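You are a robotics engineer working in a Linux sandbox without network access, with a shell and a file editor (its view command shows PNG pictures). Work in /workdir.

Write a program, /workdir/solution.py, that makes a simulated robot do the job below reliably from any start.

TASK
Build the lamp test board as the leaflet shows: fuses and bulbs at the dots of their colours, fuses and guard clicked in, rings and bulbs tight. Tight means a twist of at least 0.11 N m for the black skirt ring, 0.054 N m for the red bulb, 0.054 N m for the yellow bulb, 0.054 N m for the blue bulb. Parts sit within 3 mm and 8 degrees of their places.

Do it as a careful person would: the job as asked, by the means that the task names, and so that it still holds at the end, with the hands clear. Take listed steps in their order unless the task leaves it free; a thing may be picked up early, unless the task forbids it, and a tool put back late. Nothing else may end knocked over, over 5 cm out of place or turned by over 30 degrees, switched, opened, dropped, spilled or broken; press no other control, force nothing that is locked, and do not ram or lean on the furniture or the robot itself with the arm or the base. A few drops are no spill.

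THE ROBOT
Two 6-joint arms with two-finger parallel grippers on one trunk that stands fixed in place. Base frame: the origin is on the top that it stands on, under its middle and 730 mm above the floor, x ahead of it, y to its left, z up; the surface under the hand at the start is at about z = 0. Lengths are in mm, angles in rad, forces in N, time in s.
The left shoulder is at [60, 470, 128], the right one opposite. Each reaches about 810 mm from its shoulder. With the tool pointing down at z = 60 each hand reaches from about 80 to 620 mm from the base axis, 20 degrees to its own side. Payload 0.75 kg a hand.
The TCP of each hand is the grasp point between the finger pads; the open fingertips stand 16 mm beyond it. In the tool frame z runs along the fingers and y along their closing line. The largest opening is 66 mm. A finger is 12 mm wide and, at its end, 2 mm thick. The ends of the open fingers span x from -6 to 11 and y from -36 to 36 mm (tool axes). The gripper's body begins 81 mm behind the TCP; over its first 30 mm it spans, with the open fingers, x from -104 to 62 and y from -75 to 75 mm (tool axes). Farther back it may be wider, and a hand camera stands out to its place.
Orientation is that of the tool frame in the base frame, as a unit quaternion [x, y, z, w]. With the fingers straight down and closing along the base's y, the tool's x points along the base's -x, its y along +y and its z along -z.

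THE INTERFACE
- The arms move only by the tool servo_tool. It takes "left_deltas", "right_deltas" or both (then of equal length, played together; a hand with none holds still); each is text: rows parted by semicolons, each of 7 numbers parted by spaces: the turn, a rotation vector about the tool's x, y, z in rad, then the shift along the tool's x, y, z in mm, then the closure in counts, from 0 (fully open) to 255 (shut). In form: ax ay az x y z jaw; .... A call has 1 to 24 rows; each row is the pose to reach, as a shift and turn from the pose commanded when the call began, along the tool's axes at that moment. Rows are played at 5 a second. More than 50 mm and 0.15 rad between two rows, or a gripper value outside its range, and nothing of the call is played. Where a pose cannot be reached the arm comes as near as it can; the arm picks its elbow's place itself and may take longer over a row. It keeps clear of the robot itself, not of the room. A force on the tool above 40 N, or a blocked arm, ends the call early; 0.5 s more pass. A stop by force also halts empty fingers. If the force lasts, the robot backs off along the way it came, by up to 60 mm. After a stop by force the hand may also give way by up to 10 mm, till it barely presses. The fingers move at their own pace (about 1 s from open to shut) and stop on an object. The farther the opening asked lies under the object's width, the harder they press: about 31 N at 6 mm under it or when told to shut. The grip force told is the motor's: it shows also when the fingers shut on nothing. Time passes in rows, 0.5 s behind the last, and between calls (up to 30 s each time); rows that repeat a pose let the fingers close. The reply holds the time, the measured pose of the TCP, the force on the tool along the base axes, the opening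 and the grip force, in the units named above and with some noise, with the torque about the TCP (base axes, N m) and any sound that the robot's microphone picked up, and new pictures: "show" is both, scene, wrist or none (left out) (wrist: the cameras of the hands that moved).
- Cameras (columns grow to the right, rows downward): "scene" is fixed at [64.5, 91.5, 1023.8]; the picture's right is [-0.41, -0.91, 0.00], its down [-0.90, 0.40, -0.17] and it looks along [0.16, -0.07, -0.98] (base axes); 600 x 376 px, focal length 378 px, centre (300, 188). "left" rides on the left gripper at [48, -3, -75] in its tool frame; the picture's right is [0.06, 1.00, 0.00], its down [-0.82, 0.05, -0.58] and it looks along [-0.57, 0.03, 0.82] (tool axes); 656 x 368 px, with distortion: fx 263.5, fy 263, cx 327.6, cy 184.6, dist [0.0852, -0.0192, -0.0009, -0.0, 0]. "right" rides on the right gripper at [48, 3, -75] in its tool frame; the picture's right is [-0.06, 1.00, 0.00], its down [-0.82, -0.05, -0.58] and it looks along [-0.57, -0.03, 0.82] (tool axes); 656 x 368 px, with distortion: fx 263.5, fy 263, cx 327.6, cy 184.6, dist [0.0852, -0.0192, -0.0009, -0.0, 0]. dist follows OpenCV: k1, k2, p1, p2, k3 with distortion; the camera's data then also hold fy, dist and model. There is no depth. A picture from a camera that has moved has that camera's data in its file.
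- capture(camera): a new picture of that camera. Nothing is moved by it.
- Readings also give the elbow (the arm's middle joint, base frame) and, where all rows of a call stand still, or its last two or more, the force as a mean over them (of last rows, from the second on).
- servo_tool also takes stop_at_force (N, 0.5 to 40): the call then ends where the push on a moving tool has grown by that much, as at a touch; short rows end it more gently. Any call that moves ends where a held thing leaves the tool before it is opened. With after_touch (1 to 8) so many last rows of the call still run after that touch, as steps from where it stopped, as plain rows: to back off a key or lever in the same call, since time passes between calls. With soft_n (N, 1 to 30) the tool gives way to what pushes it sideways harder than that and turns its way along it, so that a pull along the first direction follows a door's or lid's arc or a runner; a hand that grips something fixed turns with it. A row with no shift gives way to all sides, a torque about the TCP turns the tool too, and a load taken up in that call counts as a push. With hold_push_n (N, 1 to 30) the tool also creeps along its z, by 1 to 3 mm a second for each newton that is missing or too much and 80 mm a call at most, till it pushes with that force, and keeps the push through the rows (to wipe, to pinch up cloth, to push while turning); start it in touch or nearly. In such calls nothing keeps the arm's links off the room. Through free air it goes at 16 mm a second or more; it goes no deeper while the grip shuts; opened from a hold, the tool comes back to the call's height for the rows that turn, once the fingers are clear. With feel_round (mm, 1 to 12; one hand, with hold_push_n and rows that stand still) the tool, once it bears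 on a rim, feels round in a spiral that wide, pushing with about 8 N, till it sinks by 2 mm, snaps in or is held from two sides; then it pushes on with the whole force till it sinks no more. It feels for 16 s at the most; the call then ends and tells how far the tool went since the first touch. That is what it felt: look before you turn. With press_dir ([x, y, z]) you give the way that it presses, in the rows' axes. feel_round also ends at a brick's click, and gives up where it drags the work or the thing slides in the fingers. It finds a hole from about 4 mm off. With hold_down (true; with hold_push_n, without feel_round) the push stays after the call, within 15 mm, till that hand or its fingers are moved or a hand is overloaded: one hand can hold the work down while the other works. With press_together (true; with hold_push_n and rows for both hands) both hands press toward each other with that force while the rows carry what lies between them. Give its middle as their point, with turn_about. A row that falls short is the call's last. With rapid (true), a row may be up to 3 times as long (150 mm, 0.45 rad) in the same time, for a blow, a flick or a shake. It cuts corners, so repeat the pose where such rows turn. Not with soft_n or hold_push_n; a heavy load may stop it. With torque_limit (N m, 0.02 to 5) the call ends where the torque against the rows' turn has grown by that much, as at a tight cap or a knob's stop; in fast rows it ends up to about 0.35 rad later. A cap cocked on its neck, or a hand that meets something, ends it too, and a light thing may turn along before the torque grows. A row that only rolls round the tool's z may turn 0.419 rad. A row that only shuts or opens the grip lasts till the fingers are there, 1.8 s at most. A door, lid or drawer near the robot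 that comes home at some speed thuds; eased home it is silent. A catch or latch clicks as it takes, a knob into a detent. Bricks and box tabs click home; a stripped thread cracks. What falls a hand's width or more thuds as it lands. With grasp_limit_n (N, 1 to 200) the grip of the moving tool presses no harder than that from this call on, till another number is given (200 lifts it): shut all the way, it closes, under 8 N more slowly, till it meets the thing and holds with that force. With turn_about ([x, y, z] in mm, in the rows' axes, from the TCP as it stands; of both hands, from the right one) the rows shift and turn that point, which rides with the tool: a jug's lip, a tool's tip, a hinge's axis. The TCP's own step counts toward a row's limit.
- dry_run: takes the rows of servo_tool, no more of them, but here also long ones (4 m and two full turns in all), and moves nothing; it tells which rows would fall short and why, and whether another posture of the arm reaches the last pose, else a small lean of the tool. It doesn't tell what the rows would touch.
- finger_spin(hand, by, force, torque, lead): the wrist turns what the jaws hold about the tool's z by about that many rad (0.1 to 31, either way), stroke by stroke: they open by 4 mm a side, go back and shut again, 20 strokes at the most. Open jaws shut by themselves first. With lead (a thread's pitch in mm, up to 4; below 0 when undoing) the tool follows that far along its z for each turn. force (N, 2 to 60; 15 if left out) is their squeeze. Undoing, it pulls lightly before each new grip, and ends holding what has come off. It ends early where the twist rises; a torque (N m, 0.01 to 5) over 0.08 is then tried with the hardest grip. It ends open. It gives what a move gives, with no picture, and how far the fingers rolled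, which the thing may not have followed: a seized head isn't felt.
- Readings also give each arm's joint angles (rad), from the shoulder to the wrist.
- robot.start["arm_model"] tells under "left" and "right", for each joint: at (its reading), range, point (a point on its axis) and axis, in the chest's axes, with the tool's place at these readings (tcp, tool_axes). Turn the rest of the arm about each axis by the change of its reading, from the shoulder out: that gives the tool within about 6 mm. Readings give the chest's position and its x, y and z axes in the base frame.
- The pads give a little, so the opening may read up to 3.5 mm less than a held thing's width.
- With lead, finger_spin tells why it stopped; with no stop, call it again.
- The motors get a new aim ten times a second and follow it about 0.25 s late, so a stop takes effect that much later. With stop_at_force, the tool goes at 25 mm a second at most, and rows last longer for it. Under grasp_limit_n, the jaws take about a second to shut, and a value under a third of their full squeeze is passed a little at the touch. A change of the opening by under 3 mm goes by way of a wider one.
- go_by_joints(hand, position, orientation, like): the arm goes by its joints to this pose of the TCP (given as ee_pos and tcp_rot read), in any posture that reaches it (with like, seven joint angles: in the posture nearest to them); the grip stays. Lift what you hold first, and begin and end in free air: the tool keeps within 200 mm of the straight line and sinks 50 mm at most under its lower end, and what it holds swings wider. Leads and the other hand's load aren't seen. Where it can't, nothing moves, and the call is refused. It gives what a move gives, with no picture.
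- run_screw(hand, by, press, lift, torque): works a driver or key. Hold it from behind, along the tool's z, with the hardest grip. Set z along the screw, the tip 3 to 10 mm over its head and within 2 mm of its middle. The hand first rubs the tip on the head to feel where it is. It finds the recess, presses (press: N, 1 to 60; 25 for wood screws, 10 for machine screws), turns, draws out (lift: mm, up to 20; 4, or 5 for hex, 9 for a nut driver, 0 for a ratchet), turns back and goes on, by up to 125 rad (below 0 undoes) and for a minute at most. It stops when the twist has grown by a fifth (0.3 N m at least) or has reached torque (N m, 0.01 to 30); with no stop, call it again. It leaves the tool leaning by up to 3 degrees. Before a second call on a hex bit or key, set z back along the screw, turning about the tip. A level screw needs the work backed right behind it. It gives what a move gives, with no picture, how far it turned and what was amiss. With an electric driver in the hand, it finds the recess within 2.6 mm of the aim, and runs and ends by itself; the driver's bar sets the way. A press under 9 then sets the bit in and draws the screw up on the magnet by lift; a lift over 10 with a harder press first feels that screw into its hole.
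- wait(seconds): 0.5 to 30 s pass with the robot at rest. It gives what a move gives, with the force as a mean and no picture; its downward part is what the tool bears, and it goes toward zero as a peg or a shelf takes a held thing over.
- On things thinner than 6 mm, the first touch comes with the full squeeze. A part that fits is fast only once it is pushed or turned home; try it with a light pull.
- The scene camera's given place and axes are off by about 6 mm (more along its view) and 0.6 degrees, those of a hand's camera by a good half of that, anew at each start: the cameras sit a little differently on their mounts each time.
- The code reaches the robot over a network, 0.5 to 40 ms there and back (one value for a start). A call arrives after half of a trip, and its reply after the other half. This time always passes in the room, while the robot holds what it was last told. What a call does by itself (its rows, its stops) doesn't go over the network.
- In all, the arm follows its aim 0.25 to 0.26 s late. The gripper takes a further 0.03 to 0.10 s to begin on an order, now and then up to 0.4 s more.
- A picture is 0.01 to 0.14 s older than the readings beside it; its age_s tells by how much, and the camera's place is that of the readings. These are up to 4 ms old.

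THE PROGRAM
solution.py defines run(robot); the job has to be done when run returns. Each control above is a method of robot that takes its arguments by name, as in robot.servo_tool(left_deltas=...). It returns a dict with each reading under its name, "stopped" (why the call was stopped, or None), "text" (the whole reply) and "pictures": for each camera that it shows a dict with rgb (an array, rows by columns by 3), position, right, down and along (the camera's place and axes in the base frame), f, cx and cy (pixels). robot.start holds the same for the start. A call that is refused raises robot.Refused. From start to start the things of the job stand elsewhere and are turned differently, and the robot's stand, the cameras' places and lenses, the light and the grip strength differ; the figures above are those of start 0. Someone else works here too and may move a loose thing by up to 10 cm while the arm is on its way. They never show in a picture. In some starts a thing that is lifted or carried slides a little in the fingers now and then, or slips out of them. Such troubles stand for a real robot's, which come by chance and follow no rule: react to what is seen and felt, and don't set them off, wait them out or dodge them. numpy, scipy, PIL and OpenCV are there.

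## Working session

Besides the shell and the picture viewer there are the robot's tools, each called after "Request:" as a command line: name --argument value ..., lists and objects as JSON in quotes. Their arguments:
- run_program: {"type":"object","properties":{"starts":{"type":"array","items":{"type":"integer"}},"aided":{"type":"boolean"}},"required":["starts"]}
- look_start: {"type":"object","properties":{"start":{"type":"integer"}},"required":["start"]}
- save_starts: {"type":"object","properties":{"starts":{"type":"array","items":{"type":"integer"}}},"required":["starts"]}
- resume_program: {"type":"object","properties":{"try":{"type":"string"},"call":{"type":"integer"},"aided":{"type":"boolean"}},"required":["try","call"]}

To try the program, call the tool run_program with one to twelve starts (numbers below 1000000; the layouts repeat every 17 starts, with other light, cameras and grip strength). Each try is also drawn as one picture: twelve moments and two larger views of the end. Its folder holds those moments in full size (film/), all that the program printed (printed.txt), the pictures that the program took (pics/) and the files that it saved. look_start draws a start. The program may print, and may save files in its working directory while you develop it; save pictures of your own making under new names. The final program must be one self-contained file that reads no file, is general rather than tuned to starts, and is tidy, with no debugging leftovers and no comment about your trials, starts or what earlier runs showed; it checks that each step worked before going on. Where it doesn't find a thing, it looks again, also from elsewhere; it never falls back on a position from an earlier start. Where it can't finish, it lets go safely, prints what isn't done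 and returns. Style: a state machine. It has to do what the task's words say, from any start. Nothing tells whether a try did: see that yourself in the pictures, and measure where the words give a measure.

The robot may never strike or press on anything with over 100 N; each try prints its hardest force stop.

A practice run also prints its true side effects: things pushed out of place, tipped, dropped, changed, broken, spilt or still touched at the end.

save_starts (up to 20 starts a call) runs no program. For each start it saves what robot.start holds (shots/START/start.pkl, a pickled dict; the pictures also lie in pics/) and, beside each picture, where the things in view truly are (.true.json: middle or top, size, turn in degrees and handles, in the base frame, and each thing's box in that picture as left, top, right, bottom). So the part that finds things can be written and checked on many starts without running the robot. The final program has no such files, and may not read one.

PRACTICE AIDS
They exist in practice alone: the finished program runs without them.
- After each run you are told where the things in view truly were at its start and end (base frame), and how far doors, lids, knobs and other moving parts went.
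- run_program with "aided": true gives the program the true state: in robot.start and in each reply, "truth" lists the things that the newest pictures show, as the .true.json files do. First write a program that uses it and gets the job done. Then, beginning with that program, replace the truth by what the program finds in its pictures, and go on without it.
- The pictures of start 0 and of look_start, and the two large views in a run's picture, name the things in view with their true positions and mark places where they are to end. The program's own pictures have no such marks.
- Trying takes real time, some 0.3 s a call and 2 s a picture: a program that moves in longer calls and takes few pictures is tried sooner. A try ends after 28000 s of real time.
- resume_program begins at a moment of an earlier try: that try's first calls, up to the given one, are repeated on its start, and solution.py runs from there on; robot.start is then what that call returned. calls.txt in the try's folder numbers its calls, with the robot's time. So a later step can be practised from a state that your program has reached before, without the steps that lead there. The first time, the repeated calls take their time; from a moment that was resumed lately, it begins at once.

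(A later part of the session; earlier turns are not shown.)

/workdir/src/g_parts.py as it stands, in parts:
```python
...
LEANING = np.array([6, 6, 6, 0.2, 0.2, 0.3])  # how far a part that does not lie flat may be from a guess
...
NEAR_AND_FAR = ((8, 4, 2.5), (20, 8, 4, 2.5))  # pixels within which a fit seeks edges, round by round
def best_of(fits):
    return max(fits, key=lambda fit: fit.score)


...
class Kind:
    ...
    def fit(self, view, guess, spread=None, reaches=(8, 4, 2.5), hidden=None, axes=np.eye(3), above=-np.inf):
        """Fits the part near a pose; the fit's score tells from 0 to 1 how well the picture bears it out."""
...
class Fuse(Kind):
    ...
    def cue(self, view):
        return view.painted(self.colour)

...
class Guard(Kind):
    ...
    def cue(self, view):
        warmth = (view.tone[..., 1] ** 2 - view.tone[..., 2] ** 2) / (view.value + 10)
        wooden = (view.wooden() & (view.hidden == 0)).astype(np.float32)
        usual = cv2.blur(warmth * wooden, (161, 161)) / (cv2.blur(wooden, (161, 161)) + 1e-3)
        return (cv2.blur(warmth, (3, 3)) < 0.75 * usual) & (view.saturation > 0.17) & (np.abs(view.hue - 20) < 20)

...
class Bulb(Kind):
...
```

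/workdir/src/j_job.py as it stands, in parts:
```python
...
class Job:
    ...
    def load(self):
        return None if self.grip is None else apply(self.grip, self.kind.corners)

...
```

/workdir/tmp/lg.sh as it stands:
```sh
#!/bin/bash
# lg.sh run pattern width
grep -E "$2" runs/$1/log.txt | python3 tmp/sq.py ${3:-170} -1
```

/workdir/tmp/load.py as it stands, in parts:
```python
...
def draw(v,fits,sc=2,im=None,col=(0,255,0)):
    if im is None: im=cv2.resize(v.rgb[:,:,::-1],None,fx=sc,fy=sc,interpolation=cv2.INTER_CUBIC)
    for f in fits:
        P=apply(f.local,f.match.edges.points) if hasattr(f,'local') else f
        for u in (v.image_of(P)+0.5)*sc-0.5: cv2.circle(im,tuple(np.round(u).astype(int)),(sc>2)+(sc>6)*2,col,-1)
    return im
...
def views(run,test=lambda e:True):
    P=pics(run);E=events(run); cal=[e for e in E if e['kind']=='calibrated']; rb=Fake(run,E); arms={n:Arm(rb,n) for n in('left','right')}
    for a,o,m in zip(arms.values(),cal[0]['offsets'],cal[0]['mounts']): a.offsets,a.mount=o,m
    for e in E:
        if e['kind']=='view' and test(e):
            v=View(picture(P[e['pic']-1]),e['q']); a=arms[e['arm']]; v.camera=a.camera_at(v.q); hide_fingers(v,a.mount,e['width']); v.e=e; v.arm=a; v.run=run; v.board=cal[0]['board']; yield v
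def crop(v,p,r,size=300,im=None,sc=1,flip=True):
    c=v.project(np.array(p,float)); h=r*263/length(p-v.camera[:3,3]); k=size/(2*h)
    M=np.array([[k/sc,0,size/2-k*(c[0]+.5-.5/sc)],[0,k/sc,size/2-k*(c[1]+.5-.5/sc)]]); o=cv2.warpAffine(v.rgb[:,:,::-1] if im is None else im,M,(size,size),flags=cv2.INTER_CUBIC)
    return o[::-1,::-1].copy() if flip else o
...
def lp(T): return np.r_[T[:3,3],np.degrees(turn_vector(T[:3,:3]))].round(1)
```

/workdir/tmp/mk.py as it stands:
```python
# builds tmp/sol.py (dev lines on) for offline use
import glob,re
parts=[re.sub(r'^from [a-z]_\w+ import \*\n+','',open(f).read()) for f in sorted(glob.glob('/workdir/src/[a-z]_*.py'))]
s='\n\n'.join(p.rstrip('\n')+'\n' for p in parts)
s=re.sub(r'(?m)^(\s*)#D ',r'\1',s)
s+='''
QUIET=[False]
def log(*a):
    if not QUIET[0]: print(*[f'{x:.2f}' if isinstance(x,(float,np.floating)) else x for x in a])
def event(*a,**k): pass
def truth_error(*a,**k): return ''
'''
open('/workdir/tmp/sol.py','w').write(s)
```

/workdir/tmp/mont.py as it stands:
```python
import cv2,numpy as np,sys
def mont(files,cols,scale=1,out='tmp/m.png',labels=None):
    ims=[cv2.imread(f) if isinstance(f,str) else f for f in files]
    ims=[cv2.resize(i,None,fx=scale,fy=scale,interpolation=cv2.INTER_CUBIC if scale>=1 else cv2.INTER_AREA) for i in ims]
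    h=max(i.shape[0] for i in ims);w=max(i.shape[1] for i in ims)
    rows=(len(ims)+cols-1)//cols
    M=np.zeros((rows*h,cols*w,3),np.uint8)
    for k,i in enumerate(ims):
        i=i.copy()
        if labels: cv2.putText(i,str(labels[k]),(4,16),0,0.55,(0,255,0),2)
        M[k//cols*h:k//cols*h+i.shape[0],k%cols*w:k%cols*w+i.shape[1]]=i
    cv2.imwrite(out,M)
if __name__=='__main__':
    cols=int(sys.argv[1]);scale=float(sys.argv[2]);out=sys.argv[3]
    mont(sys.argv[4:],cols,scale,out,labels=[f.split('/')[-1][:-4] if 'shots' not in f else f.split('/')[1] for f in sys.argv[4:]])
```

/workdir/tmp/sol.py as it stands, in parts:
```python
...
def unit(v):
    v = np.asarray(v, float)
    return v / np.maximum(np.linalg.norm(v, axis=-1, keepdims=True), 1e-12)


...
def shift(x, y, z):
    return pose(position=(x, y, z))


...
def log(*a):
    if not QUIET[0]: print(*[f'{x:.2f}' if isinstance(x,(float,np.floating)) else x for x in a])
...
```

```bash
cd /workdir && cat tmp/bu.py tmp/bu2.py tmp/load.py tmp/pk.py; for s in 36 37 38; do tmp/lg.sh 020_start$s 'sized|side|PLAN.*bulb|DROP' 150; done
```

```text
# collects bulb sightings with truth -> tmp/bu.pkl
from load import *
data=[]; rng=np.random.default_rng(0)
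for run in sorted(glob.glob('runs/019*')+glob.glob('runs/018_start4[16]')):
    E=events(run); want={}
    for e in E:
        if e['kind']!='view': continue
        for t in e['truth']:
            d=e['camera'][:3,3]-t['centre']
            if 'bulb' in t['name'] and length(d)<300 and e['width']>50 or 'bulb' in t['name'] and 150<length(d)<300:
                if t['tilt']>8 and (e['n']<940 or '40' in run) or rng.random()<.08: want.setdefault(e['pic'],[]).append(t)
    for v in views(run,lambda e:e['pic'] in want):
        for t in want[v.e['pic']]:
            if v.shows(v.project(np.array(t['centre'],float))):
                data.append((run,v.e['pic'],t,np.degrees(np.arccos(unit(v.camera[:3,3]-t['centre'])[2])),crop(v,np.array(t['centre'],float),48,125)))
pickle.dump(data,open('tmp/bu.pkl','wb')); print(len(data),data[0][2])
A=[d for d in data if d[2]['tilt']>8 and '40' not in d[0]]; B=[d for d in data if d[2]['tilt']<=8 and d[3]>35]
print([(d[0][-2:],d[1],d[2]['tilt'],round(d[3])) for d in A],[round(d[3]) for d in B])
ims=[d[4] for d in A[:16]+B][:32]; ims+=[ims[0]*0]*(-len(ims)%8)
cv2.imwrite('tmp/a.png',np.vstack([np.hstack(ims[i:i+8]) for i in range(0,len(ims),8)]))
from load import *
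import itertools as it,time
def show(v,k,m,R):
    im=draw(v,[],4)
    for P,c in((ball_rim(v.camera[:3,3],m,22.25).points,(0,255,0)),(circle(-23*Z,14).points@R.T+m,(255,0,255)),(circle(-45*Z,13).points@R.T+m,(255,255,0))):
        cv2.polylines(im,[((v.project(P)+.5)*4).astype(np.int32)],True,c,2)
    return im
D=pickle.load(open('tmp/bu.pkl','rb')); out=[]
for run,g in it.groupby(D,key=lambda d:d[0]):
    g=list(g); P={d[1] for d in g}
    if '40' in run: continue
    for v in views(run,lambda e:e['pic'] in P):
        for _,p,t,ang,_ in g:
            if p!=v.e['pic']: continue
            k=Bulb(t['name'].split()[0]); c=np.array(t['centre'],float); eye=v.camera[:3,3]
            if c[2]>60 and t['tilt']<8 or ang>60: continue
            hid=v.hidden_with([k.corners+u['centre']-36.5*Z for u in v.e['truth'] if 'bulb' in u['name'] and u is not t and u['name']!=t['name'] and length(u['centre']-eye)<length(c-eye)])
            f=k.refit(v,shift(*c-36.5*Z-(t['tilt']>60)*10*Z),hid)
            if f.score<.55 or f.share<.5: continue
            t0=time.time(); m=apply(f.pose,k.middle); V=100*k.votes(v,m,hid); b=V.argmax(); z=k.stances[b][:,2]
            far=k.stances[:,:,2]@z<np.cos(.2)
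            out.append((t['tilt'],round(ang),f"{t['name'][0]} t{t['tilt']} v{ang:.0f}: {np.degrees(np.arccos(z[2])):.0f}@{np.degrees(heading(z)):.0f} {V.max():.0f}/{V[0]:.0f}/{V[far].max():.0f}",crop(v,m,60,170,show(v,k,m,k.stances[b]),4)))
print(time.time()-t0); print(' | '.join(o[2] for o in sorted(out,key=lambda o:o[:3])))
ims=[o[3] for o in sorted(out,key=lambda o:o[:3])][3::2][:12]; ims+=[ims[0]*0]*(-len(ims)%6)
cv2.imwrite('tmp/a.png',np.vstack([np.hstack(ims[i:i+6]) for i in range(0,len(ims),6)]))
import sys,pickle,glob,json; sys.path[:0]=['tmp','src']
import cv2,numpy as np
from mont import mont
np.set_printoptions(precision=2,suppress=True,linewidth=200)
def pics(run): return sorted([f for f in glob.glob(run+'/pics/*.png') if not f.split('/')[-1].startswith('000_')],key=lambda f:int(f.split('/')[-1].split('_')[0]))
def picture(f):
    d=json.load(open(f[:-4]+'.json')); d['rgb']=cv2.imread(f)[:,:,::-1].copy(); return d
def events(run): return pickle.load(open(run+'/events.pkl','rb'))
import mk
from sol import *
import sol
class Fake:
    def __init__(s,run,E=None):
        E=E or events(run); s.start=dict(E[0]['start']); s.start['pictures']={n:picture(f'{run}/pics/000_{n}.png') for n in('left','right','scene')}
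def draw(v,fits,sc=2,im=None,col=(0,255,0)):
    if im is None: im=cv2.resize(v.rgb[:,:,::-1],None,fx=sc,fy=sc,interpolation=cv2.INTER_CUBIC)
    for f in fits:
        P=apply(f.local,f.match.edges.points) if hasattr(f,'local') else f
        for u in (v.image_of(P)+0.5)*sc-0.5: cv2.circle(im,tuple(np.round(u).astype(int)),(sc>2)+(sc>6)*2,col,-1)
    return im
def outline(v,im,sc=2,mask=None):
    cs,_=cv2.findContours(cv2.resize(v.hidden if mask is None else mask,None,fx=sc,fy=sc,interpolation=0),cv2.RETR_LIST,1); cv2.drawContours(im,cs,-1,(255,255,0),1); return im
def views(run,test=lambda e:True):
    P=pics(run);E=events(run); cal=[e for e in E if e['kind']=='calibrated']; rb=Fake(run,E); arms={n:Arm(rb,n) for n in('left','right')}
    for a,o,m in zip(arms.values(),cal[0]['offsets'],cal[0]['mounts']): a.offsets,a.mount=o,m
    for e in E:
        if e['kind']=='view' and test(e):
            v=View(picture(P[e['pic']-1]),e['q']); a=arms[e['arm']]; v.camera=a.camera_at(v.q); hide_fingers(v,a.mount,e['width']); v.e=e; v.arm=a; v.run=run; v.board=cal[0]['board']; yield v
def crop(v,p,r,size=300,im=None,sc=1,flip=True):
    c=v.project(np.array(p,float)); h=r*263/length(p-v.camera[:3,3]); k=size/(2*h)
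    M=np.array([[k/sc,0,size/2-k*(c[0]+.5-.5/sc)],[0,k/sc,size/2-k*(c[1]+.5-.5/sc)]]); o=cv2.warpAffine(v.rgb[:,:,::-1] if im is None else im,M,(size,size),flags=cv2.INTER_CUBIC)
    return o[::-1,::-1].copy() if flip else o
def kinds(): return [Fuse(c) for c in COLOURS]+[Guard(),Foot(),Shell(),Ring()]+[Bulb(c) for c in COLOURS]
def same(k,t): return t['name'].split()[-1]==k.name.split()[-1] and t['name'].split()[0]==k.name.split()[0]
def tmid(t):
    c=np.array(t['centre'])
    if t['name'].endswith('bulb'): c=c+14*Z if t['tilt']<30 else c+14*level(np.radians(t['yaw']+90))
    return c
def alltruth(E,upto=10**9):
    T=[]
    for e in E:
        if e['n']>upto: break
        for t in e.get('truth') or []:
            if not any(u['name']==t['name'] and length(np.subtract(u['centre'],t['centre']))<10 for u in T): T.append(t)
    return T
def lp(T): return np.r_[T[:3,3],np.degrees(turn_vector(T[:3,:3]))].round(1)
# pk.py run-glob kindword tag : picture numbers at log lines with that tag while that kind is planned
import sys,glob,re
def pk(g,word,tag):
    out=[]
    for d in sorted(glob.glob('runs/'+g)):
        cur=''
        for l in open(d+'/log.txt'):
            m=re.match(r'\[(\d+) p(\d+) \d+s\] +(\S+) (.*)',l)
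            if not m: continue
            if m[3]=='PLAN': cur=' '.join(m[4].split()[:2])
            if m[3]==tag and word in cur: out.append((d[5:],int(m[2]),cur))
    return out
if __name__=='__main__': print(' '.join(f'{r}:{p}' for r,p,_ in pk(*sys.argv[1:])))
187 PLAN blue bulb at the blue dot 1.3 left False [254.6 220.1 -0.4 -0 0 -60] [136 48 0 0 0 -75] [0.5 0 58.5 0 180 0] 
190 sized 0.8 0.6 0.4 [-4.1 -0.7 0] (-5,0,-2;0) 
190 PLAN blue bulb at the blue dot 1.3 left False [253.8 219.5 -0.7 0 0 -60] [136 48 0 0 0 -75] [0.5 0 58.5 0 180 0] 
211 PLAN blue bulb at the blue dot 0.1 right True [134.7 51.6 0.7 1.4 -0.6 75.1] [273.5 -174.5 35.5 0 0 44.8] [0.5 0 58.5 0 180 0] 
214 sized 0.9 0.5 0.3 [20.6 -5.1 0] (-5,4,-4;0) 
216 sized 0.9 0.1 -0.2 [-32.0 81.0 0] (-10,1,-4;0) 
218 sized 0.9 -0.2 -0.6 [-61.9 -82.9 -0] (-8,4,-4;0) 
225 PLAN blue bulb at the blue dot 0.1 right True [134.1 51.4 -0.9 0 -0 75] [273.5 -174.5 35.5 0 0 44.8] [0.5 0 58.5 0 180 0] 
290 side red bulb 
292 side red bulb 
295 side red bulb 
298 side red bulb 
300 side red bulb 
303 side red bulb 
307 side red bulb 
317 side yellow bulb 
319 side yellow bulb 
322 side yellow bulb 
325 side yellow bulb 
327 side yellow bulb 
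330 side yellow bulb 
334 side yellow bulb 
75 DROP blue fuse 45.0 [316.3 17.9 60.8] [([392.0, 34.0, 5.0], 28)] 
89 DROP clear guard 41.1 [420.6 -7.5 64.4] [] 
104 DROP cream foot 42.3 [267.4 239.3 68.3] [([271.0, 238.0, 31.0], 0), ([157.0, 222.0, 12.0], 0)] 
118 DROP cream foot 42.1 [395.6 319.5 67.4] [([399.0, 316.0, 12.0], 0)] 
132 DROP cream foot 46.0 [263.8 58.4 71.9] [([280.0, 51.0, 38.0], 22)] 
148 DROP brass shell 55.5 [261.3 121.8 86.4] [([293.0, 126.0, 34.0], 90)] 
164 DROP brass shell 49.8 [282.4 -197.3 82.6] [([278.0, -205.0, 13.0], 0)] 
180 DROP brass shell 44.2 [209.0 -25.0 77.2] [([173.0, -23.0, 15.0], 90)] 
195 DROP black ring 65.2 [322.2 -23.2 93.6] [([265.0, -132.0, 14.0], 0), ([345.0, -131.0, 14.0], 0), ([325.0, -24.0, 33.0], 0)] 
209 DROP black ring 60.4 [187.9 -33.2 87.8] [([266.0, -134.0, 14.0], 0)] 
223 DROP black ring 64.8 [311.4 76.2 90.9] [([322.0, 87.0, 33.0], 0), ([325.0, -24.0, 33.0], 0)] 
223 PLAN red bulb at the red dot 0.0 left True [460.8 195.3 -1.5 0 0 -44.9] [319.4 183.5 35.5 0 0 -48.2] [0.5 0 58.5 0 180 0] 
226 sized 0.9 0.4 0.0 [-10.8 -14.5 0] (2,-2,-2;0) 
228 sized 0.8 0.0 0.0 [0 0 0] (-0,7,-5;0) 
231 sized 0.9 -0.1 -0.1 [-1.5 1.4 0] (-4,-2,-1;0) 
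231 PLAN red bulb at the red dot 0.0 left True [458.4 194.9 3.7 0 0 -45] [319.4 183.5 35.5 0 0 -48.2] [0.5 0 58.5 0 180 0] 
245 DROP red bulb 65.9 [331.3 182.1 124.7] [([331.0, 185.0, 56.0], 0)] 
245 PLAN yellow bulb at the yellow dot 0.2 left True [470.3 134.9 1.6 0 0 -45] [314.1 88.6 35.5 0 0 -48.2] [0.5 0 58.5 0 180 0] 
247 sized 0.9 0.4 -0.0 [-10.8 -14.5 0] (0,-2,-2;0) 
249 sized 0.8 0.0 0.0 [-57.7 87.1 0] (-0,5,-4;0) 
252 sized 0.8 0.0 -0.2 [-72.6 59.2 0] (-4,-1,-1;0) 
252 PLAN blue bulb at the blue dot 0.4 left True [448.8 254.2 3.2 0 0 -30] [308.8 -6.2 35.5 0 0 -63.2] [0.5 0 58.5 0 180 0] 
255 sized 0.8 0.5 0.3 [-6 -7.2 0] (3,-3,-5;0) 
257 sized 0.9 0.2 0.2 [-1.5 1.4 0] (-1,4,-3;0) 
260 sized 0.8 0.0 0.0 [-1.5 1.4 0] (-5,-2,-2;0) 
260 PLAN blue bulb at the blue dot 0.4 left True [446.2 251.4 3 0 0 -30] [308.8 -6.2 35.5 0 0 -63.2] [0.5 0 58.5 0 180 0] 
274 DROP blue bulb 69.4 [312.1 -2.8 126.3] [([292.0, 41.0, 58.0], 74)] 
274 PLAN yellow bulb at the yellow dot 10.4 left True [436.8 96.9 57.2 -99.7 -53.6 -97.9] [314.1 88.6 35.5 0 0 26.8] [-33.9 0 45 0 137 0] 
288 DROP yellow bulb 60.7 [374.8 109.8 108.2] [] 
73 DROP blue fuse 45.7 [313.2 5.0 62.8] [([311.0, 11.0, 24.0], 9)] 
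87 DROP clear guard 52.2 [297.5 44.3 75.4] [] 
102 DROP cream foot 127.3 [338.6 164.3 154.4] [([394.0, 170.0, 14.0], 173), ([353.0, 267.0, 12.0], 0)] 
116 DROP cream foot 47.5 [333.5 73.1 74.7] [([394.0, 170.0, 14.0], 173), ([337.0, 76.0, 37.0], 12)] 
130 DROP cream foot 90.6 [474.8 85.8 118.6] [([393.0, 170.0, 14.0], 173), ([494.0, 35.0, 19.0], 98)] 
144 DROP brass shell 46.8 [190.9 43.2 79.2] [([187.0, 48.0, 13.0], 0), ([189.0, -24.0, 13.0], 0)] 
159 DROP brass shell 55.0 [288.0 35.8 87.9] [([187.0, 48.0, 13.0], 0), ([274.0, 45.0, 46.0], 49)] 
174 DROP brass shell 62.2 [315.3 -46.2 94.1] [([316.0, -62.0, 34.0], 90), ([274.0, 45.0, 46.0], 49)] 
191 DROP black ring 63.5 [402.6 -166.7 92.0] [([330.0, -156.0, 14.0], 0), ([392.0, -176.0, 14.0], 0)] 
207 DROP black ring 41.5 [115.9 -47.8 68.6] [([70.0, 2.0, 14.0], 180)] 
223 DROP black ring 57.2 [326.4 -8.5 84] [([335.0, 23.0, 42.0], 31)] 
223 PLAN red bulb at the red dot 0.0 left True [441 162.2 -2.2 -0 0 -59.9] [332.5 161 35.5 0 0 -45.5] [0.5 0 58.5 0 180 0] 
226 sized 0.8 0.6 0.1 [-20.1 -85.6 0] (8,-9,-5;0) 
229 sized 0.8 0.5 -0.2 [-20.1 -85.6 0] (-0,-7,-4;0) 
232 sized 0.8 0.8 -0.2 [-20.1 -85.6 0] (11,-3,-6;0) 
232 PLAN yellow bulb at the yellow dot 0.2 left True [437.8 101.6 0.9 -0 0 -75] [331.6 66 35.5 0 0 -60.5] [0.5 0 58.5 0 180 0] 
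234 sized 0.7 0.3 -0.2 [-78.6 -51.8 0] (6,-10,-6;0) 
236 sized 0.9 0.0 -0.6 [-79.4 -46.5 0] (5,-2,-2;0) 
238 sized 0.9 0.1 -0.9 [0.0 -12.5 0] (6,-4,-2;0) 
238 PLAN yellow bulb at the yellow dot 0.1 left True [444 103.9 3.6 8.3 -10.7 -74.7] [331.6 66 35.5 0 0 -60.5] [0.5 0 58.5 0 180 0] 
252 DROP yellow bulb 68.0 [339.7 66.3 125.9] [([390.0, 90.0, 39.0], 147)] 
252 PLAN blue bulb at the blue dot 0.7 left True [442.6 222.6 2 0 0 -45] [330.7 -29 35.5 0 0 -60.5] [8 0 57.9 -0 -171.4 -0] 
254 sized 0.8 0.6 0.3 [3.9 -2.5 0] (23,-3,-1;0) 
254 PLAN blue bulb at the blue dot 0.7 left True [453.5 212.3 -6.9 0 0 -60] [330.7 -29 35.5 0 0 -60.5] [8 0 57.9 -0 -171.4 -0] 
258 PLAN blue bulb at the blue dot 0.7 left True [441.6 223 2.7 0 0 -45] [330.7 -29 35.5 0 0 -60.5] [8 0 57.9 -0 -171.4 -0] 
260 sized 0.8 0.6 0.3 [-10.8 -11 0] (8,-8,-5;0) 
262 sized 0.9 0.3 0.1 [-63.0 -72.0 0] (0,-8,-4;0) 
265 sized 0.8 0.5 0.2 [-12.8 -85.7 0] (10,-3,-5;0) 
265 PLAN blue bulb at the blue dot 3.4 left True [497.8 216.6 47.3 -1.6 -86.9 -12] [330.7 -29 35.5 0 0 74.5] [-28 0 49.7 0 145.6 0] 
278 DROP blue bulb 60.1 [258.4 198.8 106.8] [] 
278 PLAN red bulb at the red dot 3.4 left True [496 151.9 47.6 -8.8 -87.7 -11.9] [332.5 161 35.5 0 0 14.5] [-33.9 0 45 0 137 0] 
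292 DROP red bulb 56.2 [413.1 161.5 93.6] [([474.0, 75.0, 19.0], 77)] 
```

```bash
cd /workdir && cat > tmp/sv.py <<'EOF'
from load import *
import re
out=[]
for run in sorted(glob.glob('runs/020*')):
    want={}; cur=''
    for l in open(run+'/log.txt'):
        m=re.match(r'\[(\d+) p(\d+) \d+s\] +(\S+) (.*)',l)
        if not m: continue
        if m[3]=='PLAN': cur=' '.join(m[4].split()[:2])
        if m[3]=='sized': want[int(m[2])]=(cur,'z')
        if m[3]=='side': want[int(m[2])]=(m[4].strip(),'s')
    for v in views(run,lambda e:e['pic'] in want):
        n,tag=want[v.e['pic']]; t=[t for t in v.e['truth'] if t['name']==n]
        if not t: print('none',run,v.e['pic']); continue
        t=t[0]; im=crop(v,np.array(t['centre'],float),75,160)
        ang=np.degrees(np.arccos(unit(v.camera[:3,3]-t['centre'])[2]))
        cv2.putText(im,f"{run[-2:]}:{v.e['pic']} t{t['tilt']} v{ang:.0f}",(2,12),0,.42,(255,255,255),1)
        out.append((run,v.e['pic'],n,tag,t,im))
pickle.dump(out,open('tmp/sv.pkl','wb')); print(len(out),out[0][4])
ims=[o[5] for o in out][:54]; ims+=[ims[0]*0]*(-len(ims)%9)
cv2.imwrite('tmp/a.png',np.vstack([np.hstack(ims[i:i+9]) for i in range(0,len(ims),9)]))
EOF
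rm -f tmp/a.png; python3 tmp/sv.py
```

```text
57 {'name': 'blue bulb', 'centre': [259.0, 219.0, 37.0], 'size': [45.0, 45.0, 73.0], 'yaw': -15.0, 'tilt': 0, 'foot_top_z': [0.0, 73.0]}
```

View /workdir/tmp/a.png

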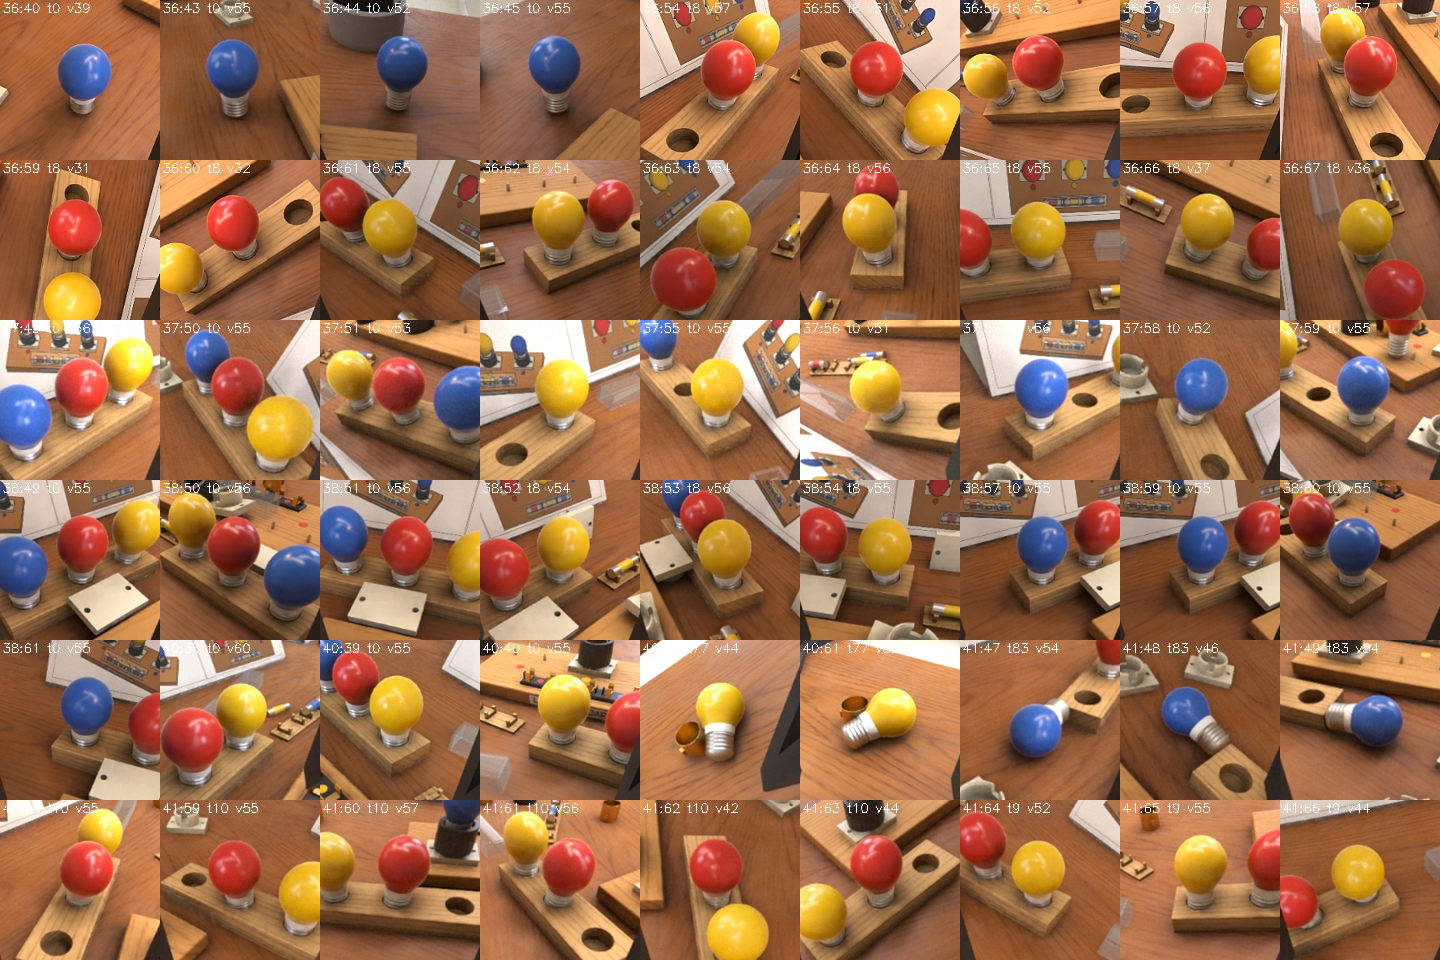

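```bash
cd /workdir && sed -n 1,140p src/b_view.py
```

```text
from a_geom import *

# ---------------------------------------------------------------- pictures

BRIGHT = np.array([1.0, 1.0, 1.0]) / 3 ** 0.5
ANY = np.zeros(3)


class View:
    """A picture, its lens, the pose of its camera and what is hidden in it."""

    def __init__(self, picture, q=None):
        self.q, self.cues = q, {}
        self.rgb = np.asarray(picture["rgb"], np.uint8)
        self.rows, self.columns = self.rgb.shape[:2]
        self.focal = np.array([picture["f"], picture.get("fy", picture["f"])], float)
        self.centre = np.array([picture["cx"], picture["cy"]], float) - 0.5
        self.dist = np.array(picture.get("dist", np.zeros(5)), float)
        axes = np.c_[picture["right"], picture["down"], picture["along"]]
        self.told = pose(Rotation.from_matrix(axes).as_matrix(), picture["position"])
        self.camera = self.told
        smooth = cv2.GaussianBlur(self.rgb.astype(np.float32), (0, 0), 0.6)
        self.tone = np.sqrt(smooth + 8.0)
        self.hue, self.saturation, self.value = cv2.split(cv2.cvtColor(smooth, cv2.COLOR_RGB2HSV))
        self.hidden = np.zeros((self.rows, self.columns), np.uint8)

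    def image_of(self, local):
        """Pixels of points given in the camera's axes."""
        depth = np.maximum(local[..., 2], 1.0)
        x = np.clip(local[..., 0] / depth, -1.7, 1.7)
        y = np.clip(local[..., 1] / depth, -1.1, 1.1)
        k1, k2, p1, p2, k3 = self.dist
        r2 = x * x + y * y
        scale = 1 + r2 * (k1 + r2 * (k2 + r2 * k3))
        u = x * scale + 2 * p1 * x * y + p2 * (r2 + 2 * x * x)
        v = y * scale + p1 * (r2 + 2 * y * y) + 2 * p2 * x * y
        return np.stack([u, v], -1) * self.focal + self.centre

    def project(self, points):
        return self.image_of(apply(inverse(self.camera), points))

    def local_rays(self, pixels):
        flat = ((np.asarray(pixels, float) - self.centre) / self.focal).reshape(-1, 1, 2)
        flat = cv2.undistortPoints(flat, np.eye(3), self.dist).reshape(-1, 2)
        return unit(np.c_[flat, np.ones(len(flat))]).reshape(np.shape(pixels)[:-1] + (3,))

    def rays(self, pixels):
        return self.local_rays(pixels) @ self.camera[:3, :3].T

    def on_level(self, pixels, height):
        """Where the pixels' rays meet the level plane at this height."""
        rays, eye = self.rays(pixels), self.camera[:3, 3]
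        return eye + rays * ((height - eye[2]) / np.minimum(rays[..., 2:], -0.02))

    def sample(self, image, pixels, how=cv2.INTER_LINEAR):
        flat = np.asarray(pixels, np.float32).reshape(-1, 2)
        count = len(flat)
        grid = np.resize(flat, (count // 1024 + 1, min(max(count, 1), 1024), 2))
        values = cv2.remap(image, grid, None, how, borderMode=cv2.BORDER_REPLICATE)
        values = values.reshape((-1,) + image.shape[2:])[:count]
        return values.reshape(np.shape(pixels)[:-1] + image.shape[2:])

    def shows(self, pixels, hidden=None):
        u, v = pixels[..., 0], pixels[..., 1]
        inside = (u > 2) & (v > 2) & (u < self.columns - 3) & (v < self.rows - 3)
        mask = self.hidden if hidden is None else hidden
        return inside & (self.sample(mask, pixels, cv2.INTER_NEAREST) == 0)

    def cover(self, mask, local, grow=2):
        """Marks the convex body with these corners (camera axes) in a mask."""
        if local[:, 2].max() < 5:
            return
        flat = (local[:, :2] / np.maximum(local[:, 2:], 2.0)).astype(np.float32)
        frame = np.float32([[-1.5, -0.9], [1.5, -0.9], [1.5, 0.9], [-1.5, 0.9]])
        area, hull = cv2.intersectConvexConvex(cv2.convexHull(flat * 500), frame * 500)
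        if area <= 0:
            return
        hull = hull.reshape(-1, 2) / 500
        share = np.linspace(0, 1, 8, endpoint=False)[None, :, None]
        rim = (hull[:, None] * (1 - share) + np.roll(hull, -1, 0)[:, None] * share).reshape(-1, 2)
        outline = np.round(self.image_of(np.c_[rim, np.ones(len(rim))])).astype(np.int32)
        cv2.fillPoly(mask, [outline], 1)
        if grow:
            cv2.polylines(mask, [outline], True, 1, 2 * grow)

    def hidden_with(self, bodies):
        """The mask of what is hidden, with these convex bodies added."""
        mask = self.hidden.copy()
        for body in bodies:
            self.cover(mask, apply(inverse(self.camera), body))
        return mask

    def painted(self, colour):
        """The pixels of a red, yellow or blue paint."""
        middle, span, least = {"red": (-4, 13, 0.35), "yellow": (52, 14, 0.4), "blue": (225, 25, 0.2)}[colour]
        return (np.abs(wrap(self.hue - middle, 360)) < span) & (self.saturation > least) & (self.value > 55)

    def wooden(self):
        return (np.abs(self.hue - 22) < 16) & (self.saturation > 0.27) & (self.value > 60)

    def blobs(self, mask, least=12):
        count, labels, boxes, _ = cv2.connectedComponentsWithStats((mask & (self.hidden == 0)).astype(np.uint8))
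        return [Blob(self, np.argwhere(labels[v:v + high, u:u + wide] == label)[:, ::-1] + (u, v))
                for label, (u, v, wide, high, area) in enumerate(boxes) if label and area >= least]


class Blob:
    """A connected patch of pixels."""

    def __init__(self, view, pixels):
        self.view, self.pixels, self.centre = view, pixels, pixels.mean(0)
        self.oval = len(pixels) / (4 * np.pi * np.sqrt(np.linalg.det(np.cov(pixels.T, bias=True) + np.eye(2) / 12)))

    def size_at(self, height):
        """The diameter of a level disc at this height that would look as large."""
        here, right, below = self.view.on_level(self.centre + [(0, 0), (1, 0), (0, 1)], height)
        return np.sqrt(4 / np.pi * len(self.pixels) * length(np.cross(right - here, below - here)))


class Edges:
    """Points on edges: place, direction, the side that is 'inside' and the colour change toward it."""

    def __init__(self, points, along, inward, change=ANY, weight=1.0):
        self.points = np.asarray(points, float).reshape(-1, 3)
        self.along = np.broadcast_to(along, self.points.shape)
        self.inward = np.broadcast_to(inward, self.points.shape)
        self.change = np.broadcast_to(change, self.points.shape)
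        self.weight = np.broadcast_to(weight, len(self.points))

    def fields(self):
        return self.points, self.along, self.inward, self.change, self.weight

    def __len__(self):
        return len(self.points)

    def __getitem__(self, keep):
        return Edges(*(field[keep] for field in self.fields()))

    def moved(self, T):
        R = T[:3, :3]
```

```bash
cd /workdir && sed -n 140,330p src/b_view.py; cat src/f_room.py
```

```text
        R = T[:3, :3]
        return Edges(apply(T, self.points), self.along @ R.T, self.inward @ R.T, self.change, self.weight)


def joined(parts):
    return Edges(*(np.concatenate(field) for field in zip(*(part.fields() for part in parts))))


def line(a, b, inward, change=ANY, step=2.0, weight=1.0):
    a, b = np.asarray(a, float), np.asarray(b, float)
    count = max(1, round(length(b - a) / step))
    share = (np.arange(count)[:, None] + 0.5) / count
    return Edges(a + share * (b - a), unit(b - a), inward, change, weight)


def circle(centre, radius, change=ANY, count=32, weight=1.0, axes=(X, Y)):
    angle = (np.arange(count)[:, None] + 0.5) * 2 * np.pi / count
    out = np.cos(angle) * axes[0] + np.sin(angle) * axes[1]
    along = np.cos(angle) * axes[1] - np.sin(angle) * axes[0]
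    return Edges(np.asarray(centre, float) + radius * out, along, -out, change, weight)


def rectangle(centre, half_x, half_y, change=ANY, step=2.0, weight=1.0):
    centre = np.asarray(centre, float)
    sides = []
    for sign in (-1, 1):
        for u, v, a, b in ((X, Y, half_x, half_y), (Y, X, half_y, half_x)):
            middle = centre + sign * b * v
            sides.append(line(middle - (a - 0.7) * u, middle + (a - 0.7) * u, -sign * v, change, step, weight))
    return joined(sides)


def flanks(eye, a, b, radius, change=ANY, step=2.0, weight=1.0):
    """The two lines where a cylinder from a to b turns away from the eye."""
    a, b = np.asarray(a, float), np.asarray(b, float)
    axis = unit(b - a)
    toward = eye - a - axis * np.dot(eye - a, axis)
    cosine = min(radius / max(length(toward), 1e-6), 1.0)
    lines = []
    for sign in (-1, 1):
        out = cosine * unit(toward) + sign * np.sqrt(1 - cosine ** 2) * np.cross(axis, unit(toward))
        lines.append(line(a + radius * out, b + radius * out, -out, change, step, weight))
    return joined(lines)[:None if cosine < 0.9 else 0]


def ball_rim(eye, centre, radius, change=ANY, count=48):
    toward = eye - np.asarray(centre, float)
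    cosine = radius / length(toward)
    u = unit(np.cross(toward, [0.31, 0.57, 0.13]))
    v = np.cross(unit(toward), u)
    middle = centre + unit(toward) * radius * cosine
    return circle(middle, radius * np.sqrt(max(1 - cosine ** 2, 0.01)), change, count, axes=(u, v))


def facing(edges, eye, slack=0.0):
    """Which points of a circle lie on the side of their cylinder that is turned to the eye."""
    return (unit(eye - edges.points) * edges.inward).sum(1) < -slack


def box_rim(eye, low, high, change=ANY, step=2.0, creases=0.0):
    """The outline of a box as the eye sees it; with a weight for them, also the edges between its visible faces."""
    corners, edges = np.array([low, high], float), [line(0 * X, X, Y)[:0]]
    shown = np.array([eye < corners[0], eye > corners[1]])
    for axis, i, j in itertools.product(range(3), (0, 1), (0, 1)):
        u, v = (axis + 1) % 3, (axis + 2) % 3
        ends = corners.copy()
        ends[:, u], ends[:, v] = corners[i, u], corners[j, v]
        inward = unit(corners.mean(0) - ends.mean(0))
        if shown[i, u] != shown[j, v]:
            edges.append(line(*ends, inward, change, step))
        elif shown[i, u] and creases:
            edges.append(line(*ends, unit(np.cross(ends[1] - ends[0], eye - ends[0])), ANY, step, creases))
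    edges = joined(edges)
    return edges[np.abs((unit(eye - edges.points) * edges.along).sum(1)) < 0.93]


def beside(edges, eye, radius, bottom, top):
    """Those edge points that an upright cylinder round the origin does not hide."""
    points, sight = edges.points, eye - edges.points
    shares = np.clip((np.array([[bottom], [top]]) - points[:, 2]) / (sight[:, 2] + 1e-9), 0, 1)
    nearest = -(points * sight)[:, :2].sum(1) / ((sight[:, :2] ** 2).sum(1) + 1e-9)
    passing = points + sight * np.clip(nearest, shares.min(0), shares.max(0))[:, None]
    return edges[(np.hypot(passing[:, 0], passing[:, 1]) > radius) | (shares.max(0) == 0)]


class Match:
    """The steps of colour that a picture shows across a model's edges."""

    STEP = 0.5
    FAINT = 0.09

    def __init__(self, view, edges, local, reach, hidden=None):
        seen = edges.moved(local)
        pixels = view.image_of(seen.points)
        keep = view.shows(pixels, hidden) & (seen.points[:, 2] > 10)
        self.view, self.edges, self.pixels = view, edges[keep], pixels[keep]
        seen = seen[keep]
        along = unit(view.image_of(seen.points + 0.2 * seen.along) - self.pixels)
        normal = np.c_[-along[:, 1], along[:, 0]]
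        inward = view.image_of(seen.points + 0.2 * seen.inward) - self.pixels
        self.normal = normal * np.where((normal * inward).sum(1) < 0, -1, 1)[:, None]
        steps = np.arange(-reach - 1.5, reach + 1.6, self.STEP)
        path = self.pixels[:, None] + steps[None, :, None] * self.normal[:, None]
        tone = sum(view.sample(view.tone, path + side * along[:, None]) for side in (-1.2, 0, 1.2)) / 3
        light = tone ** 2
        rise = (light[:, 3:] - light[:, :-3]) / (3 * self.STEP)
        slope = self.measure(rise)
        strength = self.measure((tone[:, 3:] - tone[:, :-3]) / (3 * self.STEP))[:, 1:-1]
        before, here, after = slope[:, :-2], slope[:, 1:-1], slope[:, 2:]
        peak = (here >= before) & (here > after) & (strength > self.FAINT)
        peak &= view.shows(path[:, 2:-3], hidden)
        bend = np.minimum(before - 2 * here + after, -1e-6)
        self.offset = steps[2:-3] + self.STEP * (0.5 + np.clip(0.5 * (before - after) / bend, -0.5, 0.5))
        self.strength = np.where(peak, strength, 0.0)

    def __len__(self):
        return len(self.pixels)

    def measure(self, rise):
        """The rise in the colour that each edge expects, or in any colour."""
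        change = self.edges.change[:, None]
        return np.where(change.any(2), (rise * change).sum(2), np.linalg.norm(rise, axis=2))

    def across(self, local):
        """How far each model point has moved across its edge, in pixels."""
        pixels = self.view.image_of(apply(local, self.edges.points))
        return ((pixels - self.pixels) * self.normal).sum(1)

    def nearest(self, across, scale):
        """For each point the miss of the likeliest step, and how much it counts."""
        miss = self.offset - across[:, None]
        merit = self.strength / (self.strength + 0.5) / (1 + (miss / scale) ** 2)
        rows, best = np.arange(len(miss)), merit.argmax(1)
        miss, merit = miss[rows, best], merit[rows, best]
        return miss, merit / (1 + (miss / scale) ** 2) * self.edges.weight

    def best_slide(self, reach):
        """How far each point goes across its edge when the whole model slides to where it meets the most steps."""
        merit = self.strength ** 2 / (self.strength ** 2 + 0.3 ** 2) * self.edges.weight[:, None]
        merit = np.max([np.roll(merit, k, 1) * (1 - (k / 4.5) ** 2) for k in range(-3, 4)], 0)
        slides = np.array(list(itertools.product(np.arange(-reach, reach + 0.1), repeat=2)))
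        slides = slides[np.hypot(*slides.T) <= reach]
        across = slides @ self.normal.T
        columns = np.clip(((across + reach) / self.STEP + 1).astype(int), 0, merit.shape[1] - 1)
        return across[merit[np.arange(len(merit)), columns].sum(1).argmax()]

    def support(self, local):
        """The share of the model's edges that the picture confirms."""
        near = np.abs(self.offset - self.across(local)[:, None]) < 1.0
        strength = (self.strength * near).max(1)
        return float(np.average(np.minimum(strength / 0.25, 1.0), weights=self.edges.weight))


class Fit:
    """A model's pose in the camera's axes, moved till its edges lie on those of the picture.

    place(values) gives that pose; spread tells how far each value is expected to be from zero.
    """

    def __init__(self, view, edges_for, place, spread, reaches=(8, 4, 2.5), hidden=None, start=None):
        spread = np.asarray(spread, float)
        values = np.zeros(len(spread)) if start is None else np.array(start, float)
        nudges = np.diag(np.minimum(spread, 1.0) * 1e-3)
        self.support, self.count, self.share = 0.0, 0, 0.0
        self.information = np.zeros((len(spread),) * 2)
        for reach in reaches:
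            local = place(values)
            edges = edges_for(inverse(local)[:3, 3])
            match = Match(view, edges, local, reach, hidden)
            if len(match) < 8:
                break
            slopes = np.stack([match.across(place(values + d)) / d.sum() for d in nudges], 1)
            origin = values
            if reach > 4:
                weighted = 0.3 * slopes.T * match.edges.weight
                values = values + np.linalg.solve(weighted @ slopes + np.diag(spread ** -2),
                                                  weighted @ match.best_slide(reach))
            for scale in np.geomspace(min(0.6 * reach, 2 + 0.1 * reach), np.clip(0.15 * reach, 0.6, 1.5), 6):
                miss, weight = match.nearest(slopes @ (values - origin), scale)
                self.information = 2.0 * (slopes.T * weight) @ slopes
                pull = 2.0 * slopes.T @ (weight * miss) - values / spread ** 2
                values = values + np.linalg.solve(self.information + np.diag(spread ** -2), pull)
        else:
            self.support = match.support(place(values))
            self.count, self.share = len(match), len(match) / len(edges)
        self.match, self.values, self.local = match, values, place(values)
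        self.covariance = np.linalg.inv(self.information + np.diag(spread ** -2))
from e_board import *

# ---------------------------------------------------------------- what stands in the way

POLE_RADIUS = 20.0  # of the robot's mast, at the origin
STAND_HALF = 560.0  # a wall may stand right beside the robot, so the elbows stay within its width
CLUTTER_TOP, CLUTTER_SLOPE = 35.0, 2.0  # unknown things: their height at the rim, and its rise inward


def box(half_x, half_y, bottom, top):
    return np.array(list(itertools.product((-half_x, half_x), (-half_y, half_y), (bottom, top))), float)


def lathe(*profile):
    """Corners of a round body from its (radius, height) pairs."""
    return np.vstack([circle(Z * height, radius * 1.01, count=16).points for radius, height in profile])


def hand_points(width):
    """Points on the outside of the gripper, in the tool's axes."""
    finger = [(x, y, z) for z, xs, ys in ((15.5, (-1, 8.5), (0, 2)), (7, (-4.5, 10), (1, 5.7)), (-2, (-7.5, 12), (2, 9.6)),
                                          (-15, (-12, 15), (3, 15)), (-32, (-18, 18), (5, 23)),
                                          (-55, (-27, 32), (7, 26))) for x in xs for y in ys]
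    body = [(x, y, -81) for x in (-35, 0, 35) for y in (-75, -40, 0, 40, 75)]
    brackets = [(x, y, z) for x, z in ((-104, -81), (-70, -81), (65, -62), (80, -85)) for y in (-25, 25)]
    return np.vstack(on_fingers(finger, width) + [body, brackets])


class Solids:
    """Upright prisms round sets of corners."""

    def __init__(self, bodies):
        angles = np.arange(16) * np.pi / 8
        turns = [np.radians(cv2.minAreaRect(body[:, :2].astype(np.float32))[2]) + angles for body in bodies]
        self.normals = np.array([[np.cos(a), np.sin(a)] for a in turns]).reshape(-1, 2, 16)
        self.extents = np.array([(body[:, :2] @ n).max(0) for body, n in zip(bodies, self.normals)]).reshape(-1, 1, 16)
        self.tops = np.array([body[:, 2].max() for body in bodies]).reshape(-1, 1)

    def clearances(self, points):
        aside = (points[:, :2] @ self.normals - self.extents).max(2)
        return np.maximum(aside, points[:, 2] - self.tops).min(0, initial=100.0)


class Room:
    """A map of the table: where it is bare, and where things stand that are no part of the job."""

    CELL, CORNER, CELLS = 4.0, np.array([-120.0, -720.0]), (200, 360)

    def __init__(self):
        cells = np.stack(np.meshgrid(*map(np.arange, self.CELLS), indexing="ij"), -1)
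        self.places = np.dstack([self.CORNER + cells * self.CELL, np.zeros(self.CELLS)])
        self.depth = np.full(self.CELLS, -100.0)
        self.bare = np.zeros(self.CELLS)

    def inset(self, mask):
        return cv2.distanceTransform(mask.astype(np.uint8), cv2.DIST_L2, 5) * self.CELL

    def chart(self, views, known_in):
        """Maps the table from pictures; known_in(view) masks the job's own things."""
        wood, other, seen = np.zeros((3,) + self.CELLS)
        for view in views:
            pixels = view.project(self.places)
            shown = view.shows(pixels) & (unit(view.camera[:3, 3] - self.places)[..., 2] > 0.45)
            open_to_view = shown & view.shows(pixels, known_in(view))
            wooden = view.sample(view.wooden().astype(np.uint8), pixels, cv2.INTER_NEAREST) > 0
            steepness = unit(view.camera[:3, 3] - self.places)[..., 2] ** 6
            wood += steepness * (open_to_view & wooden)
            other += steepness * (open_to_view & ~wooden)
            seen += shown
        free = cv2.morphologyEx(((seen > 0) & (wood >= 0.7 * other)).astype(np.uint8), cv2.MORPH_CLOSE, np.ones((2, 2)))
        _, labels, boxes, _ = cv2.connectedComponentsWithStats(free, connectivity=4)
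        free = labels == 1 + boxes[1:, 4].argmax()
        self.depth = self.inset(~free) - self.inset(free)
        self.bare = self.inset(free & (wood >= 2 * other))

    def at(self, layer, points):
        cells = np.clip(np.round((points[..., :2] - self.CORNER) / self.CELL), 0, np.array(self.CELLS) - 1).astype(int)
        return layer[cells[..., 0], cells[..., 1]]

    def clearance(self, points):
        """How far points keep from the unknown things and from the robot's mast."""
        depth, height = self.at(self.depth, points), points[:, 2]
        low = np.maximum(-depth, height - CLUTTER_TOP)
        leaning = (height - CLUTTER_SLOPE * np.minimum(depth, 150)) / np.hypot(1, CLUTTER_SLOPE)
        return float(min(low.min(), leaning.min(), np.hypot(points[:, 0], points[:, 1]).min() - POLE_RADIUS))


def arm_clearance(arm, q):
    """How far the arm's links keep from the robot's mast and from where a wall may stand."""
    q = q + arm.offsets
    tool, joints, _ = arm.chain.frames(q)
    crook = joints[0] + turn(Z * q[0] * arm.chain.sense) @ turn(Y * q[1]) @ (Z * arm.chain.upper[2])
    links = np.vstack([np.linspace(joints[2], joints[4], 8), np.linspace(joints[4], apply(tool, -81 * Z), 4)])
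    return min(np.hypot(links[:, 0], links[:, 1]).min() - POLE_RADIUS - 40, STAND_HALF - abs(crook[1]) - 10)
```

```bash
cd /workdir && cat > tmp/sv2.py <<'EOF'
from load import *
import itertools as it
D=pickle.load(open('tmp/sv.pkl','rb')); V=[]
for run,g in it.groupby(D,key=lambda d:d[0]):
    g={d[1]:d for d in g}
    for v in views(run,lambda e:e['pic'] in g): v.t=g[v.e['pic']][4]; v.id=f"{run[-2:]}:{v.e['pic']}"; V.append(v)
if __name__=='__main__':
  ims=[]
  for v in V:
    if v.id in('36:43','36:57','37:55','38:49','41:59'):
        k=Bulb(v.t['name'].split()[0]); c=np.array(v.t['centre']); f=best_of(k.fit(v,shift(*c-36.5*Z),LEANING,r) for r in NEAR_AND_FAR)
        print(v.id,f.score,lp(f.pose),c)
        ims.append(np.vstack([crop(v,c,45,280,draw(v,[f],6),6),crop(v,c,45,280,np.dstack([np.clip(2.2-4*v.saturation,0,1)*255,k.cue(v)*255,v.value*0]).astype(np.uint8))]))
  cv2.imwrite('tmp/a.png',np.hstack(ims))
EOF
rm -f tmp/a.png; python3 tmp/sv2.py
```

```text
36:43 0.9710144927536232 [136.2  61.7  -0.4  12.2  -1.6   0. ] [140.  51.  37.]
36:57 1.0 [409.8   4.6   4.9  -1.4 -16.2  -0. ] [403.   5.  41.]
37:55 0.9710144927536232 [474.9 146.7   4.2  12.2  -5.9   0. ] [472. 135.  41.]
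38:49 0.8637103030929071 [450.1 153.3   3.4  -8.9 -11.4   0.4] [436. 167.  41.]
41:59 0.8503984846646273 [351.6  95.6   2.    6.7  -7.9   0.6] [349.  88.  41.]
```

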